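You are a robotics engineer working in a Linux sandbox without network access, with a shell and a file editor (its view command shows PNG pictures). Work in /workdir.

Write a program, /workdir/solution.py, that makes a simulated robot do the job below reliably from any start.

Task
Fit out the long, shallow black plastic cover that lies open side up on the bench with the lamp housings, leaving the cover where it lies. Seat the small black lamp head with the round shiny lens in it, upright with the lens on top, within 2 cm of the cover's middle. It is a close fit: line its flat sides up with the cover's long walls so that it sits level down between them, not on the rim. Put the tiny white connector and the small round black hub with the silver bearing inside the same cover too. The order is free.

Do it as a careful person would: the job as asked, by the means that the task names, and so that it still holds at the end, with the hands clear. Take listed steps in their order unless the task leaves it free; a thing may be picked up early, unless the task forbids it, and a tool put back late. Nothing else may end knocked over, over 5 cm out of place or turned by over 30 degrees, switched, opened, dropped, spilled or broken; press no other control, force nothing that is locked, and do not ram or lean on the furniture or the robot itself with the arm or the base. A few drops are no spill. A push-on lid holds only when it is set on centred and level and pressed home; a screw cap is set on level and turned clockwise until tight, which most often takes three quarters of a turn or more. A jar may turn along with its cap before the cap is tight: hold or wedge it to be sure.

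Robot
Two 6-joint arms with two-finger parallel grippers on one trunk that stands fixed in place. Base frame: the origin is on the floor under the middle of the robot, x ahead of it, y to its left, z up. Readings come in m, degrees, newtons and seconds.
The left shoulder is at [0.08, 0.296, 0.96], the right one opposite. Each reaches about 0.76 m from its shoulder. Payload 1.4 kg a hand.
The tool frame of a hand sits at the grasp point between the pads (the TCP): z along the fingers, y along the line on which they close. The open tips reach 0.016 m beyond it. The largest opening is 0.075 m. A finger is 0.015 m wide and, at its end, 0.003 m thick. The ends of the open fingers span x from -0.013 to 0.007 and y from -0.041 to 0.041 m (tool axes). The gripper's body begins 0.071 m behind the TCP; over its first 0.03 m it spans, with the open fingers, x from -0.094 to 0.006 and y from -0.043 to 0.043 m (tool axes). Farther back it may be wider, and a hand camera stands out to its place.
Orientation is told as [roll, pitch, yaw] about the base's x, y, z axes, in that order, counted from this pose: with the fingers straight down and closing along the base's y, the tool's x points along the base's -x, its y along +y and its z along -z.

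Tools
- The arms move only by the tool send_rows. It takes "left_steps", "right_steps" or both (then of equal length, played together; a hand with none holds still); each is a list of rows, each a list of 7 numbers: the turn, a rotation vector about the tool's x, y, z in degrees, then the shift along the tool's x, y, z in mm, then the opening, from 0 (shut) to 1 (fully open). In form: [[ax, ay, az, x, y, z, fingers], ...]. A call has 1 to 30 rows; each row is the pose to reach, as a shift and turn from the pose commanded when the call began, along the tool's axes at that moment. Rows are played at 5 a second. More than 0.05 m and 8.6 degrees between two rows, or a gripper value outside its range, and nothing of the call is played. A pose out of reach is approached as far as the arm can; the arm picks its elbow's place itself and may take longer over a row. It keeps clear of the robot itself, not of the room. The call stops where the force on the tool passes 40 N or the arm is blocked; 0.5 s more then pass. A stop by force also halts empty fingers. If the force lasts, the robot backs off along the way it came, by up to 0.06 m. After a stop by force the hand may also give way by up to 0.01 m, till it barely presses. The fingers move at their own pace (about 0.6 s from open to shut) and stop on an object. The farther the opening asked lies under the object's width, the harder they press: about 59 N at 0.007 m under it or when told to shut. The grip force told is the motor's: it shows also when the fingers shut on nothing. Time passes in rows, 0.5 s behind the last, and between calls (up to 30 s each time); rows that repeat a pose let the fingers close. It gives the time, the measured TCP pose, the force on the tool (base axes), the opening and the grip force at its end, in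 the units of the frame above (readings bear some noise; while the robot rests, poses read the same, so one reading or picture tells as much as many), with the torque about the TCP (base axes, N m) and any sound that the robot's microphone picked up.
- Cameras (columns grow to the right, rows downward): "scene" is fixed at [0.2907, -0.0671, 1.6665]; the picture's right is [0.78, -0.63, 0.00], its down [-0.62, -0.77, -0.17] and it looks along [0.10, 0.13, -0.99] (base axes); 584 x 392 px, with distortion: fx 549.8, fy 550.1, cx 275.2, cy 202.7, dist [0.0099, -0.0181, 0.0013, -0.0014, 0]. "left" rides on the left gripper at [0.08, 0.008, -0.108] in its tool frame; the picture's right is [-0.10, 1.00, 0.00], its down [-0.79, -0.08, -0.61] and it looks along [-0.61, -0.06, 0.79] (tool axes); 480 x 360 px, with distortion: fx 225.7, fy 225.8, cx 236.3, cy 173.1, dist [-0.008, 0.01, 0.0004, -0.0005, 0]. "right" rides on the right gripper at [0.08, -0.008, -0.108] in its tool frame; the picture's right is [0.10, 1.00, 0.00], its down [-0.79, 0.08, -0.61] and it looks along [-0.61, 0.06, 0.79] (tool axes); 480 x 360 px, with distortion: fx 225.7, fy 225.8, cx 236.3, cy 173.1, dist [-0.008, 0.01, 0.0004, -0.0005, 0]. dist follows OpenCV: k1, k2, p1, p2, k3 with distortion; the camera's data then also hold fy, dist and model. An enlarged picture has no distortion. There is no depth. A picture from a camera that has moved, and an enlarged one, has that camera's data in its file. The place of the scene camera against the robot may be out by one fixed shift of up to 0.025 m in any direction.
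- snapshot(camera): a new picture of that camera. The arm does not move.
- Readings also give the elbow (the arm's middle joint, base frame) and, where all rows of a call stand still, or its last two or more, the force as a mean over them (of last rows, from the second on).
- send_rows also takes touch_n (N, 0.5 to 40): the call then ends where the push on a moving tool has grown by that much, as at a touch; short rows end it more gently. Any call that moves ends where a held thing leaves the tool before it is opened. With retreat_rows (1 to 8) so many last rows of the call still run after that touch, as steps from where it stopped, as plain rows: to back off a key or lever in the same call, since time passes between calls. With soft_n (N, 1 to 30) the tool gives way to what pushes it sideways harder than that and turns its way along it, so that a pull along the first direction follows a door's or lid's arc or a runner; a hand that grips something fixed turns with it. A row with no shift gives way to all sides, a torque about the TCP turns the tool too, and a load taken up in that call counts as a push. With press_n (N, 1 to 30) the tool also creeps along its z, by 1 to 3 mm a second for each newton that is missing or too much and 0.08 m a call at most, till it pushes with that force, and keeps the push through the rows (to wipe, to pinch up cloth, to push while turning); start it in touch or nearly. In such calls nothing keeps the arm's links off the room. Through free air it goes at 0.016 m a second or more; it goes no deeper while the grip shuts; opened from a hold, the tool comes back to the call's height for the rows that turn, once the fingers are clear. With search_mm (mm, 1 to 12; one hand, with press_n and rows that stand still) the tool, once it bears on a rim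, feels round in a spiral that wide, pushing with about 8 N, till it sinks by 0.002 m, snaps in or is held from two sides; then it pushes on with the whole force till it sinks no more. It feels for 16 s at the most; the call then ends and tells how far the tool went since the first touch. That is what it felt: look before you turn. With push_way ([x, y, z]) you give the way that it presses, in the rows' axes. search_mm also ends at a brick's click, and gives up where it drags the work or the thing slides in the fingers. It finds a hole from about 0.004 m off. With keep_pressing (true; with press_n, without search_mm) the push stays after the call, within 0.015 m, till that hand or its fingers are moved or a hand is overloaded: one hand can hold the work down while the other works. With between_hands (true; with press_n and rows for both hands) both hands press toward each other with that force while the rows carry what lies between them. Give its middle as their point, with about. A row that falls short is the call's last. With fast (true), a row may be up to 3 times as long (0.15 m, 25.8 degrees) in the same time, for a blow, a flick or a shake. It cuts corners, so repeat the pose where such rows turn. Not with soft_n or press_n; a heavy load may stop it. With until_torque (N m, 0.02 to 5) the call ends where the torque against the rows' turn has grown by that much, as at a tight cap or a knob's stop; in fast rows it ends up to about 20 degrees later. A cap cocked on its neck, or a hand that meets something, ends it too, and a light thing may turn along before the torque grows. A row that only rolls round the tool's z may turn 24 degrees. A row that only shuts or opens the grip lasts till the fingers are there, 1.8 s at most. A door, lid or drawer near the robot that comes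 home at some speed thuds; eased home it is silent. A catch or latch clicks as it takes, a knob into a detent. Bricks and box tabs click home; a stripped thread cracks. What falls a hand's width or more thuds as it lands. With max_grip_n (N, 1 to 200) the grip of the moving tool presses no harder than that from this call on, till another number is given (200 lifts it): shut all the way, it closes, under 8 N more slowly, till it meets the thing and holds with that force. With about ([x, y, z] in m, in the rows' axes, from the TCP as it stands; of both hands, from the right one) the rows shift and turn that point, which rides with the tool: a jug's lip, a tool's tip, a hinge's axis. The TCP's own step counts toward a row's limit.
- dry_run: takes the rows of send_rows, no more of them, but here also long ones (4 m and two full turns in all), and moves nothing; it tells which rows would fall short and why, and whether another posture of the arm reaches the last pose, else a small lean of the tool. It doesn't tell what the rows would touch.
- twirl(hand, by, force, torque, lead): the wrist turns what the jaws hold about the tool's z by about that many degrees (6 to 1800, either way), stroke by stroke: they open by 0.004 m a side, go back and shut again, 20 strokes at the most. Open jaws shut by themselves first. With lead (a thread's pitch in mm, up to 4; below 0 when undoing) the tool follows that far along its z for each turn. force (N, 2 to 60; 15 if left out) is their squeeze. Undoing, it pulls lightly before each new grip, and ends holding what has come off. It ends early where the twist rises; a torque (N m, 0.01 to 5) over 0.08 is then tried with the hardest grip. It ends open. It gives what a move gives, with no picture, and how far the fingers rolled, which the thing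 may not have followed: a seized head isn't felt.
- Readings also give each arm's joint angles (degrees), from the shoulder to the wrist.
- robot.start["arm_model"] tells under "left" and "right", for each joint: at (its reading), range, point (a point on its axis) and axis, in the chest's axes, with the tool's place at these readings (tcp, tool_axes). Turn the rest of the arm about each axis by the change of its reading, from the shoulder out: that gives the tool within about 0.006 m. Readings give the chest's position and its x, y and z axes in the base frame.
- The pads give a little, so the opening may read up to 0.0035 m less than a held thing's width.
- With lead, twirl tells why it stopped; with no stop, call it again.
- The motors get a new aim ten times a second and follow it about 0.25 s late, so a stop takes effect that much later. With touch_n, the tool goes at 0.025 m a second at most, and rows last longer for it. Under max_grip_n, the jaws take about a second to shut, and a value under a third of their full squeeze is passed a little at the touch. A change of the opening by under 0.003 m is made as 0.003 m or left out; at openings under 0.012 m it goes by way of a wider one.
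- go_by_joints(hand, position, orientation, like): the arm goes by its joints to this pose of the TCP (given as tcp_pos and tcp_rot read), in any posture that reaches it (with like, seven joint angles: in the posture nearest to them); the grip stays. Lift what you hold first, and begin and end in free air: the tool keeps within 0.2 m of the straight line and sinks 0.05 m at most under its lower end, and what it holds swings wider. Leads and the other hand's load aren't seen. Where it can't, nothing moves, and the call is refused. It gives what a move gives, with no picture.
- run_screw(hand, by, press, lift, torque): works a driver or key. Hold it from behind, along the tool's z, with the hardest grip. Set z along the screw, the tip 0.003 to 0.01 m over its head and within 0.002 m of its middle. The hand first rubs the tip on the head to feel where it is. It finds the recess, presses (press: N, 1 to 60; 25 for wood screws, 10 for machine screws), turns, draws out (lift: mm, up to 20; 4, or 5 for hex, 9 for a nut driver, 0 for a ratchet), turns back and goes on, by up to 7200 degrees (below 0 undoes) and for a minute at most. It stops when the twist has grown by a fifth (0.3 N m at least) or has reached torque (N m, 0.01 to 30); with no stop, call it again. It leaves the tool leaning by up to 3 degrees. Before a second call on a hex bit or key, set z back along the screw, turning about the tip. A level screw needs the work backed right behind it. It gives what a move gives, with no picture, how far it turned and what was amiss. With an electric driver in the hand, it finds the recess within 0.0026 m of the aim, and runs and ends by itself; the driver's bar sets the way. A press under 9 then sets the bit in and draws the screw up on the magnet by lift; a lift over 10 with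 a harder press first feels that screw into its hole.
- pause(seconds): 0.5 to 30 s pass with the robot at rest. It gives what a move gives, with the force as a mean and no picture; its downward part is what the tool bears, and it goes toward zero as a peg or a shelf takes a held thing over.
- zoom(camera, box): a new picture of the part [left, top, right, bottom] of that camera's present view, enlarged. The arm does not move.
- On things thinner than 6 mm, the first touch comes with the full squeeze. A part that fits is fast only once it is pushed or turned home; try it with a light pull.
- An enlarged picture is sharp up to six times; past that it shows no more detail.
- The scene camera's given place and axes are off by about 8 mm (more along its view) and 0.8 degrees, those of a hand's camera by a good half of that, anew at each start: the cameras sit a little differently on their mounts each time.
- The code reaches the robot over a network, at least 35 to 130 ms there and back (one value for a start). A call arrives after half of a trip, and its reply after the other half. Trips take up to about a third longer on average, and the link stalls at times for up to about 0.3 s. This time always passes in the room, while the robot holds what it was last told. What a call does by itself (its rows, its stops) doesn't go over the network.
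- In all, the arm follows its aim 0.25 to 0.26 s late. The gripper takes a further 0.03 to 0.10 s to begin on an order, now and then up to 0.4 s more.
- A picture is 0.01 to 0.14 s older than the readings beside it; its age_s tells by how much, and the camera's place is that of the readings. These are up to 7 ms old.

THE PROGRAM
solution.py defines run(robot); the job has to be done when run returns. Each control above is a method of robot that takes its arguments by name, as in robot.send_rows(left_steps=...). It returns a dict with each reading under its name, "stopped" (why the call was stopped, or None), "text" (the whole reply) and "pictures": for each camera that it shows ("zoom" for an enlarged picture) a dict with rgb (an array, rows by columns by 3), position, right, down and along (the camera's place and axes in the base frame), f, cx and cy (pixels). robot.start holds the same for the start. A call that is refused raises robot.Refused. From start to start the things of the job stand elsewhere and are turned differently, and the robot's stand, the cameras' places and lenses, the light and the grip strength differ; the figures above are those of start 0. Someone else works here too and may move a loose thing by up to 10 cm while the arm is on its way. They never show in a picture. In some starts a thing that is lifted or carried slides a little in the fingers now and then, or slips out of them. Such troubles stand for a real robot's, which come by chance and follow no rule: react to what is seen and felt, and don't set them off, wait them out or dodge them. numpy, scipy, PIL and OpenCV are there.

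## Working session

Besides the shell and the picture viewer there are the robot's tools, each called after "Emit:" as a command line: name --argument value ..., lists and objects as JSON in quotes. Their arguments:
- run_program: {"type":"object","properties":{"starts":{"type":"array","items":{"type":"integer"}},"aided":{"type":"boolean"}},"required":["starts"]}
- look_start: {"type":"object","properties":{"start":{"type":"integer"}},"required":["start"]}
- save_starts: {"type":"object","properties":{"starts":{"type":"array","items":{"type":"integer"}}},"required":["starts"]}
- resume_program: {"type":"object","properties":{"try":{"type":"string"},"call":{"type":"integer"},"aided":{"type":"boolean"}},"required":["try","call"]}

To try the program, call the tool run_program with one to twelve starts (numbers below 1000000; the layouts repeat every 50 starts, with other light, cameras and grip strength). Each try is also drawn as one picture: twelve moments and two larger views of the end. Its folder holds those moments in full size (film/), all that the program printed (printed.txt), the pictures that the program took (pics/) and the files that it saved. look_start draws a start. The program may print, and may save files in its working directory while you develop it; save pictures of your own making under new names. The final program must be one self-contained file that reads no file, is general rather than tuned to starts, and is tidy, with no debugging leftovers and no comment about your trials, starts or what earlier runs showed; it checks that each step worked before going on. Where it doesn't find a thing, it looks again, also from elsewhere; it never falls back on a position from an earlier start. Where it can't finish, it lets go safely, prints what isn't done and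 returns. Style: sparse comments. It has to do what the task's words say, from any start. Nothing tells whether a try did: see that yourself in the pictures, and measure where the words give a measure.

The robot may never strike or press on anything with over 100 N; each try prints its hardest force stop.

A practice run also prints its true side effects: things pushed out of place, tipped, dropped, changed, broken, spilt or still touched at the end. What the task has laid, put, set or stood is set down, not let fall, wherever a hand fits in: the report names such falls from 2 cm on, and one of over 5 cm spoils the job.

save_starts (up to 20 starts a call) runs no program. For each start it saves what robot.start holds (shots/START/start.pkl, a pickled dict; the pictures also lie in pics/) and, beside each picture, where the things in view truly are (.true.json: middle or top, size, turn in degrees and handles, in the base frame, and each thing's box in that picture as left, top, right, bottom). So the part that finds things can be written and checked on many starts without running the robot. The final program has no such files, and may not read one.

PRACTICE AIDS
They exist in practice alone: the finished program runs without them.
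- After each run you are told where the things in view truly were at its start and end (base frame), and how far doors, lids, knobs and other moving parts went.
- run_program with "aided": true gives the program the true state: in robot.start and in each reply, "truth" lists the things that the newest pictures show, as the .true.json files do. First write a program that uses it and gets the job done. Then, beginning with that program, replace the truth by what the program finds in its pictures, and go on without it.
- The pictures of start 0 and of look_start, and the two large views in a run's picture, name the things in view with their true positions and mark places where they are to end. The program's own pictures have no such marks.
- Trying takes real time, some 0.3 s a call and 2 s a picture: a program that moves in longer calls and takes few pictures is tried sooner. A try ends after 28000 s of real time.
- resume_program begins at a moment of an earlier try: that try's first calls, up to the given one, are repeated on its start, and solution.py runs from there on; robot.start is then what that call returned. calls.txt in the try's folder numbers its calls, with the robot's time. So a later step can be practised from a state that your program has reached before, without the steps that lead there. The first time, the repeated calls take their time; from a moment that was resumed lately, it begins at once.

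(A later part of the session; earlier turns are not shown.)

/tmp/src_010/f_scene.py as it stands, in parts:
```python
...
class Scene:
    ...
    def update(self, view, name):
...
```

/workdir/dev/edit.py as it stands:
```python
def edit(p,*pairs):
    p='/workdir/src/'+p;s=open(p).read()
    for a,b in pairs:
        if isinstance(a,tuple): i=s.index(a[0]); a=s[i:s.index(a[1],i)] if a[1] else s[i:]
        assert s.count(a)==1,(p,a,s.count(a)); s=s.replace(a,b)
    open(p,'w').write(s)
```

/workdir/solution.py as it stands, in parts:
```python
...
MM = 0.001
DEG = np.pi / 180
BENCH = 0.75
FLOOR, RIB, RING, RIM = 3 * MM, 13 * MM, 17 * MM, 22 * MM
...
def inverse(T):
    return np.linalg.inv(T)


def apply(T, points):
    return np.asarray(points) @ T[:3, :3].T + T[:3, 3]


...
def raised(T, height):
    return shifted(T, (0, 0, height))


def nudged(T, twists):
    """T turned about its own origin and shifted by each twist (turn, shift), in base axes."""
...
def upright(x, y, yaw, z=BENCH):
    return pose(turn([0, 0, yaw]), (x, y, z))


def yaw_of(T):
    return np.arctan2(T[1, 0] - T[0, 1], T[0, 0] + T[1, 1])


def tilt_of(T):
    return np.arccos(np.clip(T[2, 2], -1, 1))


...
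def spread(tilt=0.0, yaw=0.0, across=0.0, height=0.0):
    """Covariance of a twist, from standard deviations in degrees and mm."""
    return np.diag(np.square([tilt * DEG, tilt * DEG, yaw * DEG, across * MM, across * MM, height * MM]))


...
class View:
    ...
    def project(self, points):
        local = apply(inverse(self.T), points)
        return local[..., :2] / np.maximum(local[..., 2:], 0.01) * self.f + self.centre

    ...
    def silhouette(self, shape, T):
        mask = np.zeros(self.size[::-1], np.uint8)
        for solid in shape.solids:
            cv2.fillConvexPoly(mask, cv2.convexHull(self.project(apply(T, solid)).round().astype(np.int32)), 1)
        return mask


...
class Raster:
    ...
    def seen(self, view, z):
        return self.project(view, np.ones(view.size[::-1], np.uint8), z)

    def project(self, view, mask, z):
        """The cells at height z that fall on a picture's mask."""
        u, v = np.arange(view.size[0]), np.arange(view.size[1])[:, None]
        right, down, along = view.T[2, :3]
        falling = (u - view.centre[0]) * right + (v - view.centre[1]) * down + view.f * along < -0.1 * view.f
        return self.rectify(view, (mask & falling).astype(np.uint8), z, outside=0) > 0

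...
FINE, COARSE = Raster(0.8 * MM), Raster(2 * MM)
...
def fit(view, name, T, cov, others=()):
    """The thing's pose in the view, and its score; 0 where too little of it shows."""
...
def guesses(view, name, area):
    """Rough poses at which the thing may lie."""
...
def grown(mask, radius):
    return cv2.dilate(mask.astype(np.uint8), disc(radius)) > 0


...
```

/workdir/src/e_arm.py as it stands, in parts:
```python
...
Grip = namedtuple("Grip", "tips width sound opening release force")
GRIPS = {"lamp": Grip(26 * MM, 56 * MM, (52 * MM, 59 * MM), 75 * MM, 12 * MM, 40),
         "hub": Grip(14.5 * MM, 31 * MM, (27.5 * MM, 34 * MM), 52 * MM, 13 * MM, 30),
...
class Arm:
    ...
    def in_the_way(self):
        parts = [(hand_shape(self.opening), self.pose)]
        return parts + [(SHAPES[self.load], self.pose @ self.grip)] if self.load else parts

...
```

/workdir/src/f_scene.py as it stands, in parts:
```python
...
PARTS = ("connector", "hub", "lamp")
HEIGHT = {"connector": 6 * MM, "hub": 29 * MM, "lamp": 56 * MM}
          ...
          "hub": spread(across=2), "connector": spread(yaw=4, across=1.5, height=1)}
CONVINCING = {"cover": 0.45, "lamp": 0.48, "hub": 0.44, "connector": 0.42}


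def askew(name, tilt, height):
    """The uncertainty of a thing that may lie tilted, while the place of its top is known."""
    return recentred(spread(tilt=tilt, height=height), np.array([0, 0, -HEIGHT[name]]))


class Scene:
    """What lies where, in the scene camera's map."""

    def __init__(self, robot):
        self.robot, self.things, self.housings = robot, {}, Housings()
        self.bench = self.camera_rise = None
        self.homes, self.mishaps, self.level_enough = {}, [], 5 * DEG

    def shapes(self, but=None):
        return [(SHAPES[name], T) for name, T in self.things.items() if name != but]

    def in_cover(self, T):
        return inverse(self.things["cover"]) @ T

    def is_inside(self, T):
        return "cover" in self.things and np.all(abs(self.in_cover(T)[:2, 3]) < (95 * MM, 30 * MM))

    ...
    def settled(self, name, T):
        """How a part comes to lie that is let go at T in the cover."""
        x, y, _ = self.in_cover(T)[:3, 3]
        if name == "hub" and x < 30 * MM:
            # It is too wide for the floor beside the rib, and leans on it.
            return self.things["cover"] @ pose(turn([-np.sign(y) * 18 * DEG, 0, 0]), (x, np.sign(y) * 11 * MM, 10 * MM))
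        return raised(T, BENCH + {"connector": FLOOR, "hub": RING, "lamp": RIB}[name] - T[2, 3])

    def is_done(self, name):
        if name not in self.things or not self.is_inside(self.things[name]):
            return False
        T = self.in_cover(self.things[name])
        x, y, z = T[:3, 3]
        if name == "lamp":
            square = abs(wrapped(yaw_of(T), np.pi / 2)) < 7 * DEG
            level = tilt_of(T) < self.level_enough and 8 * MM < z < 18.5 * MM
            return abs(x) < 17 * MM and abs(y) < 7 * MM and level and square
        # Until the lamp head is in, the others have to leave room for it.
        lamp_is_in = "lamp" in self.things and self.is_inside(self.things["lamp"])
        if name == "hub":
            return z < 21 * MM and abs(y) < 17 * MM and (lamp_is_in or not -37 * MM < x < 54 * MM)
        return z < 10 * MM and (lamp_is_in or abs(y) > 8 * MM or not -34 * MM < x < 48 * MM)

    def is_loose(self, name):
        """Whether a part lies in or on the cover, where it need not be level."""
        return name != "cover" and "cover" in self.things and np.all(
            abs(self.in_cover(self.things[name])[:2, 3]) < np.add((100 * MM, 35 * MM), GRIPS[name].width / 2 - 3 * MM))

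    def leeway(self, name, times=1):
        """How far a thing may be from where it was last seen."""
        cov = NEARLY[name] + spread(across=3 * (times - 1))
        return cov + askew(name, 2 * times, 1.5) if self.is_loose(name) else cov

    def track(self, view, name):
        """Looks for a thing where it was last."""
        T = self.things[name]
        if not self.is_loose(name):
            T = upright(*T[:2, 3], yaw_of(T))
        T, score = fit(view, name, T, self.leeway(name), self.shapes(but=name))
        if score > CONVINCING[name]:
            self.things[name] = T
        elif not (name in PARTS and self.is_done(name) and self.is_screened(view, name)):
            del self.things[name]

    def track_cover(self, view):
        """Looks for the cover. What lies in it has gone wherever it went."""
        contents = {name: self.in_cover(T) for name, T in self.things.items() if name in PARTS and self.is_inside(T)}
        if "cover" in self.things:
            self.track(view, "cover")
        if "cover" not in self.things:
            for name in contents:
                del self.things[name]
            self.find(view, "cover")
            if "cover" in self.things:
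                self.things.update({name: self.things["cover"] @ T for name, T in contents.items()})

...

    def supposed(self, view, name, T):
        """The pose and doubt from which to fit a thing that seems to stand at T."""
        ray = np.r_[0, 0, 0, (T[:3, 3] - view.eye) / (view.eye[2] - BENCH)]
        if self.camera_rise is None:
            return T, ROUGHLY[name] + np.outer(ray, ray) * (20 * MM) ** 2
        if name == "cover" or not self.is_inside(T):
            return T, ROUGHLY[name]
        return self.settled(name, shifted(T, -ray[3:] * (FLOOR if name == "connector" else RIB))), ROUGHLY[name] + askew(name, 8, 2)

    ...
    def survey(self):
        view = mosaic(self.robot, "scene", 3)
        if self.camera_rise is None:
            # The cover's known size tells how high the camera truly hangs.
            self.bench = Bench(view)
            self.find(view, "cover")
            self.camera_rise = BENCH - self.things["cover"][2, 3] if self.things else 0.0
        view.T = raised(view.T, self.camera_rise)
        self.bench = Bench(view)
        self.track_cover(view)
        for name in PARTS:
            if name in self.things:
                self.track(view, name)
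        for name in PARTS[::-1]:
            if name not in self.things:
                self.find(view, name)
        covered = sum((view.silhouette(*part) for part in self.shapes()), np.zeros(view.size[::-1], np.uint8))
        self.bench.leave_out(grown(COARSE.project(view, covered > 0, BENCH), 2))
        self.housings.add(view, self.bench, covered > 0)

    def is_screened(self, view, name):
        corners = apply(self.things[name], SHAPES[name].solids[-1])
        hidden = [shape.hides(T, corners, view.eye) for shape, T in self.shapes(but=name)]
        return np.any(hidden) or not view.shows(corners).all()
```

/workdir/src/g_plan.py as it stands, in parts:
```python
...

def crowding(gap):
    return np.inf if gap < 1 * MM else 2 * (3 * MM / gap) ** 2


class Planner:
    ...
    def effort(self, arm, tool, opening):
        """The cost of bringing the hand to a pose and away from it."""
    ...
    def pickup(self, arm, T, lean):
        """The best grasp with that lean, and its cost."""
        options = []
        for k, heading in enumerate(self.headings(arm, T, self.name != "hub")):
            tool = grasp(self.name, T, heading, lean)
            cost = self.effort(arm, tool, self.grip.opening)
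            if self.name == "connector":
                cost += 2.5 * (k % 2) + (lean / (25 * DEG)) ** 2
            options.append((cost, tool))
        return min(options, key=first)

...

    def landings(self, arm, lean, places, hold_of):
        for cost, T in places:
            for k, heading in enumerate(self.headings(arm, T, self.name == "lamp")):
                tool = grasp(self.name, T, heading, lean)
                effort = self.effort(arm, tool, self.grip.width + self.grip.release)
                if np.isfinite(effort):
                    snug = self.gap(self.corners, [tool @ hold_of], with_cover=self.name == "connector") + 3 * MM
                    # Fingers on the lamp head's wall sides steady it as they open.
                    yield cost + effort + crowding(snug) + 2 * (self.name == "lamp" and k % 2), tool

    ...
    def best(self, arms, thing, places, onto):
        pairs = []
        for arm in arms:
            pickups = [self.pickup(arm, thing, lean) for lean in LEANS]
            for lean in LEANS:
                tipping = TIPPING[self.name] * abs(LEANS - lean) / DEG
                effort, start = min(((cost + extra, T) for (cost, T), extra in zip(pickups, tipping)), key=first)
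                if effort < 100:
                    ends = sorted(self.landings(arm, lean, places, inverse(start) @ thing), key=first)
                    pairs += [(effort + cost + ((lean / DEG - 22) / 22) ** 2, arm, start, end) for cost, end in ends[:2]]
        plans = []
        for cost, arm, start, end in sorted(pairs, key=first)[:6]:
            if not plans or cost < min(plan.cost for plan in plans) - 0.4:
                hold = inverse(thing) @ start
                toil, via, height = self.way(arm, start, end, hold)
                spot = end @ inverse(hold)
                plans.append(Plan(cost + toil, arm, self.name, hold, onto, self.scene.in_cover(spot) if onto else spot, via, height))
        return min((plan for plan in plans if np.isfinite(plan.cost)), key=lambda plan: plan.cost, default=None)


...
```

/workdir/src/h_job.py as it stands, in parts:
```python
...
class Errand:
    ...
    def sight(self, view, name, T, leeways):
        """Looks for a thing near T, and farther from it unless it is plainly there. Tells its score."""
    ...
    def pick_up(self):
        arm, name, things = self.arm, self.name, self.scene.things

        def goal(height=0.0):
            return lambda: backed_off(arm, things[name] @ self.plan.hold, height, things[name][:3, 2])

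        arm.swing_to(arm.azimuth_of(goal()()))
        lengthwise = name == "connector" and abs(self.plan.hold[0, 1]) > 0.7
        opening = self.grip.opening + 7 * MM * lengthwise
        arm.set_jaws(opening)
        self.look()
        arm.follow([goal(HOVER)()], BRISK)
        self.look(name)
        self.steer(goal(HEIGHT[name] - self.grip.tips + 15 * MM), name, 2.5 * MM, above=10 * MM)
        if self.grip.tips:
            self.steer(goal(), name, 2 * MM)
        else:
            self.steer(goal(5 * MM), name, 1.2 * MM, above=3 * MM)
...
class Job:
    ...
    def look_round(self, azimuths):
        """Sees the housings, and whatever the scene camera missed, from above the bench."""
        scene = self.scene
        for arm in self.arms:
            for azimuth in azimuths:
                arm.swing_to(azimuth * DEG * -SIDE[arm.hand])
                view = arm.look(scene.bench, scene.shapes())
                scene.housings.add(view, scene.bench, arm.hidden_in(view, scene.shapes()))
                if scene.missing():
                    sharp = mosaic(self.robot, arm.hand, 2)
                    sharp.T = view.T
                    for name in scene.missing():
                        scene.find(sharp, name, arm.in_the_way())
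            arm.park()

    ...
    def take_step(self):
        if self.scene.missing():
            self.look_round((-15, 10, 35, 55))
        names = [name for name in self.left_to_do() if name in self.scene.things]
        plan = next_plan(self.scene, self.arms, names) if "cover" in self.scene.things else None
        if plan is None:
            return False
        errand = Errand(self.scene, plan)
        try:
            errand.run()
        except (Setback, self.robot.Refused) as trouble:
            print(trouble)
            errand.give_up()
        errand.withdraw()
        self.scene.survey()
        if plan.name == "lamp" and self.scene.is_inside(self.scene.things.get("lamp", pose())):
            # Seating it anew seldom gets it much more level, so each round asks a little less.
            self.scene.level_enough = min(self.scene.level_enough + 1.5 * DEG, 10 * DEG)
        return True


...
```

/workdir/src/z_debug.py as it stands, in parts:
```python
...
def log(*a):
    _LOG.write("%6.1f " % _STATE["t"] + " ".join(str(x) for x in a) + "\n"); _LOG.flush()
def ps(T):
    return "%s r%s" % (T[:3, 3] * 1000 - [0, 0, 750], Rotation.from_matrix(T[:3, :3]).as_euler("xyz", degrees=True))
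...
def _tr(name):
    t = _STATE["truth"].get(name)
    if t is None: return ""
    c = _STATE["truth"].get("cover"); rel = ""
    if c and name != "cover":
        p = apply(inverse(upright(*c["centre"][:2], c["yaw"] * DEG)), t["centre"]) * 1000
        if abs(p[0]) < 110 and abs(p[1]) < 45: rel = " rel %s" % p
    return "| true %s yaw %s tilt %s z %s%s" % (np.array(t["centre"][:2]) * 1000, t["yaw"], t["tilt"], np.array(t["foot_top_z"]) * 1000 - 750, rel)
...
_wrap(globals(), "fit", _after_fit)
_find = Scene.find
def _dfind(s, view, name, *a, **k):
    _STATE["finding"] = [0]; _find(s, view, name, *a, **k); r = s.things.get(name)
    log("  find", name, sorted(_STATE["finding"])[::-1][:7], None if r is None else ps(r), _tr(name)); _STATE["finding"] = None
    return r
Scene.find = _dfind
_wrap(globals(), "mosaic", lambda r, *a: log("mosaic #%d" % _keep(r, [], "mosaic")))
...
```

```bash
cd /workdir && python3 - <<'EOF'
import sys; sys.path.append('dev')
from edit import edit
edit('e_arm.py',('(52 * MM, 59 * MM), 75 * MM','(54 * MM, 57.3 * MM), 75 * MM'))
edit('f_scene.py',
 ('''CONVINCING = {"cover": 0.45, "lamp": 0.48, "hub": 0.44, "connector": 0.42}
''','''CONVINCING = {"cover": 0.45, "lamp": 0.48, "hub": 0.44, "connector": 0.42}
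PLAIN = {"cover": 0.72, "lamp": 0.68, "hub": 0.55, "connector": 0.42}
'''),
 ('''class Scene:
''','''def lean_by_lens(y):
    """The tilt of the lamp head on the rib against a wall, from how far aside its lens is."""
    return (abs(y) - 3.7 * MM) / (44 * MM)


class Scene:
'''),
 ('{}, [], 5 * DEG','{}, [], 6 * DEG'),
 ('''        return raised(T, BENCH + {"connector"''','''        if name == "lamp" and abs(y) < 22 * MM:
            lean = np.clip(lean_by_lens(y), 4 * DEG, 20 * DEG)
            level = upright(x, np.sign(y) * (4 * MM - lean * 9 * MM), yaw_of(self.in_cover(T)), RIB)
            return self.things["cover"] @ nudged(level, (-np.sign(y) * lean, 0, 0, 0, 0, 0))
        return raised(T, BENCH + {"connector"'''),
 ('''            level = tilt_of(T) < self.level_enough and 8 * MM < z < 18.5 * MM
            return abs(x) < 17 * MM and abs(y) < 7 * MM and level and square
''','''            tilts = tilt_of(T), lean_by_lens(apply(T, (0, 0, 53 * MM))[1])
            level = max(tilts[0], np.mean(tilts)) < self.level_enough
            return abs(x) < 16 * MM and abs(y) < 7 * MM and 8 * MM < z < 18.5 * MM and level and square
'''),
 ('''cov + askew(name, 2 * times, 1.5) if''','''cov + askew(name, 2 * times, 1.5) + spread(tilt=2) if'''),
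 (('    def track(self, view, name):','    def supposed'),'''    def update(self, view, name, hidden=()):
        """Looks for a thing where it was last, and all over the bench unless it is plainly there."""
        T, score = self.things.get(name), 0.0
        if T is not None:
            start = T if self.is_loose(name) else upright(*T[:2, 3], yaw_of(T))
            T, score = fit(view, name, start, self.leeway(name), self.shapes(but=name))
            if score < CONVINCING[name] and self.is_screened(view, name):
                return
            del self.things[name]
        if score < PLAIN[name]:
            found = self.find(view, name, hidden)
            if found[1] > score + 0.03 or score < CONVINCING[name]:
                T, score = found
        if score >= CONVINCING[name]:
            self.things[name] = T

    def update_cover(self, view):
        """What lies in the cover has gone wherever the cover went."""
        contents = [name for name in PARTS if name in self.things and self.is_inside(self.things[name])]
        before = self.things.get("cover")
        self.update(view, "cover")
        if contents and "cover" in self.things:
            move = self.things["cover"] @ inverse(before)
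            if abs(yaw_of(move)) < np.pi / 2:
                self.things.update({name: move @ self.things[name] for name in contents})

    def find(self, view, name, hidden):
        """Looks for a thing on the mat as far as that is known, and then on the rest of the bench."""
        free = COARSE.seen(view, BENCH)
        if name != "cover":
            for shape, T in [*self.shapes(but="cover"), *hidden]:
                free &= ~grown(COARSE.project(view, view.silhouette(shape, T) > 0, BENCH + HEIGHT[name]), 1)
        near = grown(self.bench.mat, 35 if name == "cover" else 15)
        for area, caution in ((near, 0.0), (self.bench.outskirts & ~near, 0.12)):
            if (area & free).any():
                found = [fit(view, name, *self.supposed(view, name, T), [*self.shapes(), *hidden])
                         for T in guesses(view, name, area & free)]
                T, score = max(found, key=second, default=(None, 0.0))
                if score > CONVINCING[name] + caution:
                    return T, score
        return None, 0.0

'''),
 ('''            self.find(view, "cover")
            self.camera_rise''','''            self.update(view, "cover")
            self.camera_rise'''),
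 (('        self.track_cover(view)','        covered = sum'),'''        self.update_cover(view)
        for name in PARTS[::-1]:
            self.update(view, name)
'''),
 ('''    def is_screened(self, view, name):
''','''    def is_screened(self, view, name):
        """Whether a small part that has been put in may be out of this view's sight."""
        if name not in ("hub", "connector") or not self.is_done(name):
            return False
'''))
edit('h_job.py',
 ('scene.find(sharp, name, arm.in_the_way())','scene.update(sharp, name, arm.in_the_way())'),
 ('self.scene.level_enough + 1.5 * DEG','self.scene.level_enough + 1 * DEG'),
 ('''        lengthwise = name == "connector" and abs(self.plan.hold[0, 1]) > 0.7
        opening = self.grip.opening + 7 * MM * lengthwise
''','''        opening = self.grip.opening + extra_width(name, self.plan.hold)
'''))
edit('g_plan.py',
 ('''def crowding(gap):''','''def extra_width(name, hold):
    """The connector is wider between the fingers when they take it by its ends."""
    return 7 * MM * (name == "connector" and abs(hold[0, 1]) > 0.7)


def crowding(gap):'''),
 ('''    def landings(self, arm, lean, places, hold_of):
        for cost, T in places:
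''','''    def landings(self, arm, lean, places, hold):
        opening = self.grip.width + extra_width(self.name, hold) + self.grip.release
        for cost, T in places:
'''),
 ('self.effort(arm, tool, self.grip.width + self.grip.release)','self.effort(arm, tool, opening)'),
 ('[tool @ hold_of]','[tool @ inverse(hold)]'),
 ('self.landings(arm, lean, places, inverse(start) @ thing)','self.landings(arm, lean, places, inverse(thing) @ start)'),
 ('''            cost = self.effort(arm, tool, self.grip.opening)
''','''            cost = self.effort(arm, tool, self.grip.opening + extra_width(self.name, inverse(T) @ tool))
'''))
edit('z_debug.py',
 (('_find = Scene.find','Scene.find = _dfind'),'''_find = Scene.find
def _dfind(s, view, name, *a, **k):
    _STATE["finding"] = [0]; r = _find(s, view, name, *a, **k)
    log("  find", name, sorted(_STATE["finding"])[::-1][:7], None if r[0] is None else ps(r[0]), _tr(name)); _STATE["finding"] = None
    return r
'''))
EOF
./build.sh; sed -n '/^class Scene/,/def is_done/p' solution.py; cd dev && python3 t3.py 0 7 31 34 36 | cut -c1-220
```

```text
1697 solution.py
class Scene:
    """What lies where, in the scene camera's map."""

    def __init__(self, robot):
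        self.robot, self.things, self.housings = robot, {}, Housings()
        self.bench = self.camera_rise = None
        self.homes, self.mishaps, self.level_enough = {}, [], 6 * DEG

    def shapes(self, but=None):
        return [(SHAPES[name], T) for name, T in self.things.items() if name != but]

    def in_cover(self, T):
        return inverse(self.things["cover"]) @ T

    def is_inside(self, T):
        return "cover" in self.things and np.all(abs(self.in_cover(T)[:2, 3]) < (95 * MM, 30 * MM))

    def overhang(self, side):
        """The share of the cover's one long half that juts over the mat's edge, where a load would tip it."""
        points = [(x, side * y, 0) for x in (-80, -40, 0, 40, 80) for y in (10, 20, 30)]
        return 1 - COARSE.read(self.bench.mat, apply(self.things["cover"], np.multiply(points, MM))).mean()

    def settled(self, name, T):
        """How a part comes to lie that is let go at T in the cover."""
        x, y, _ = self.in_cover(T)[:3, 3]
        if name == "hub" and x < 30 * MM:
            # It is too wide for the floor beside the rib, and leans on it.
            return self.things["cover"] @ pose(turn([-np.sign(y) * 18 * DEG, 0, 0]), (x, np.sign(y) * 11 * MM, 10 * MM))
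        if name == "lamp" and abs(y) < 22 * MM:
            lean = np.clip(lean_by_lens(y), 4 * DEG, 20 * DEG)
            level = upright(x, np.sign(y) * (4 * MM - lean * 9 * MM), yaw_of(self.in_cover(T)), RIB)
            return self.things["cover"] @ nudged(level, (-np.sign(y) * lean, 0, 0, 0, 0, 0))
        return raised(T, BENCH + {"connector": FLOOR, "hub": RING, "lamp": RIB}[name] - T[2, 3])

    def is_done(self, name):
 0 | con r 4.9 L5 s0.0/0.3 [-49  11  16] | hub r 3.6 L50 s0.1/0.4 [-44  -9  13] | lam l 1.7 L45 s0.0/0.2 [ 8  0 13] t6
 7 | con r 2.0 L5 s0.5/0.2 [-49  15   4] | hub l 1.5 L40 s0.0/0.1 [-44  -9  13] | lam r 1.4 L35 s0.0/0.0 [ 8  0 13] t9
31 | hub r 5.9 L50 s0.5/0.9 [-44   9  13] | con l 12.0 L40 s0.0/1.1 [24 19 12] | lam l 2.9 L50 s0.0/0.4 [ 8  0 13] t41
34 | con r 2.8 L10 s0.0/0.0 [-49 -15   4] | hub l 1.3 L25 s0.0/0.0 [-44   9  13] | lam r 2.9 L20 s0.0/0.2 [ 8  0 13] HIGH t12
36 | con l 1.8 L10 s0.0/0.0 [-49 -15   4] | hub l 3.4 L30 s0.0/0.0 [-44   9  13] | lam r 0.9 L20 s0.0/0.0 [ 8  0 13] t11
```

```bash
cd /workdir; ls; ls runs | tail -20; wc -l src/*; cat build.sh
```

```text
__pycache__
build.sh
dev
kin.py
log.txt
mont.py
pics
runs
shots
solution.py
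src
src_016
start0
v
021_start7
021_start9
022_start7
023_start0
024_start10
024_start32
024_start34
024_start6
025_start10
025_start32
025_start34
025_start6
026_start12
026_start32
026_start36
026_start6
027_start10
027_start32
027_start34
027_start6
  173 src/a_geometry.py
  113 src/b_shapes.py
  311 src/c_vision.py
  162 src/d_bench.py
  170 src/e_arm.py
  161 src/f_scene.py
  215 src/g_plan.py
  293 src/h_job.py
   99 src/z_debug.py
 1697 total
#!/bin/bash
cd /workdir
if [ "$1" = final ]; then cat src/[a-y]_*.py > solution.py; else cat src/[a-z]_*.py > solution.py; fi
python -m py_compile solution.py && wc -l solution.py
```

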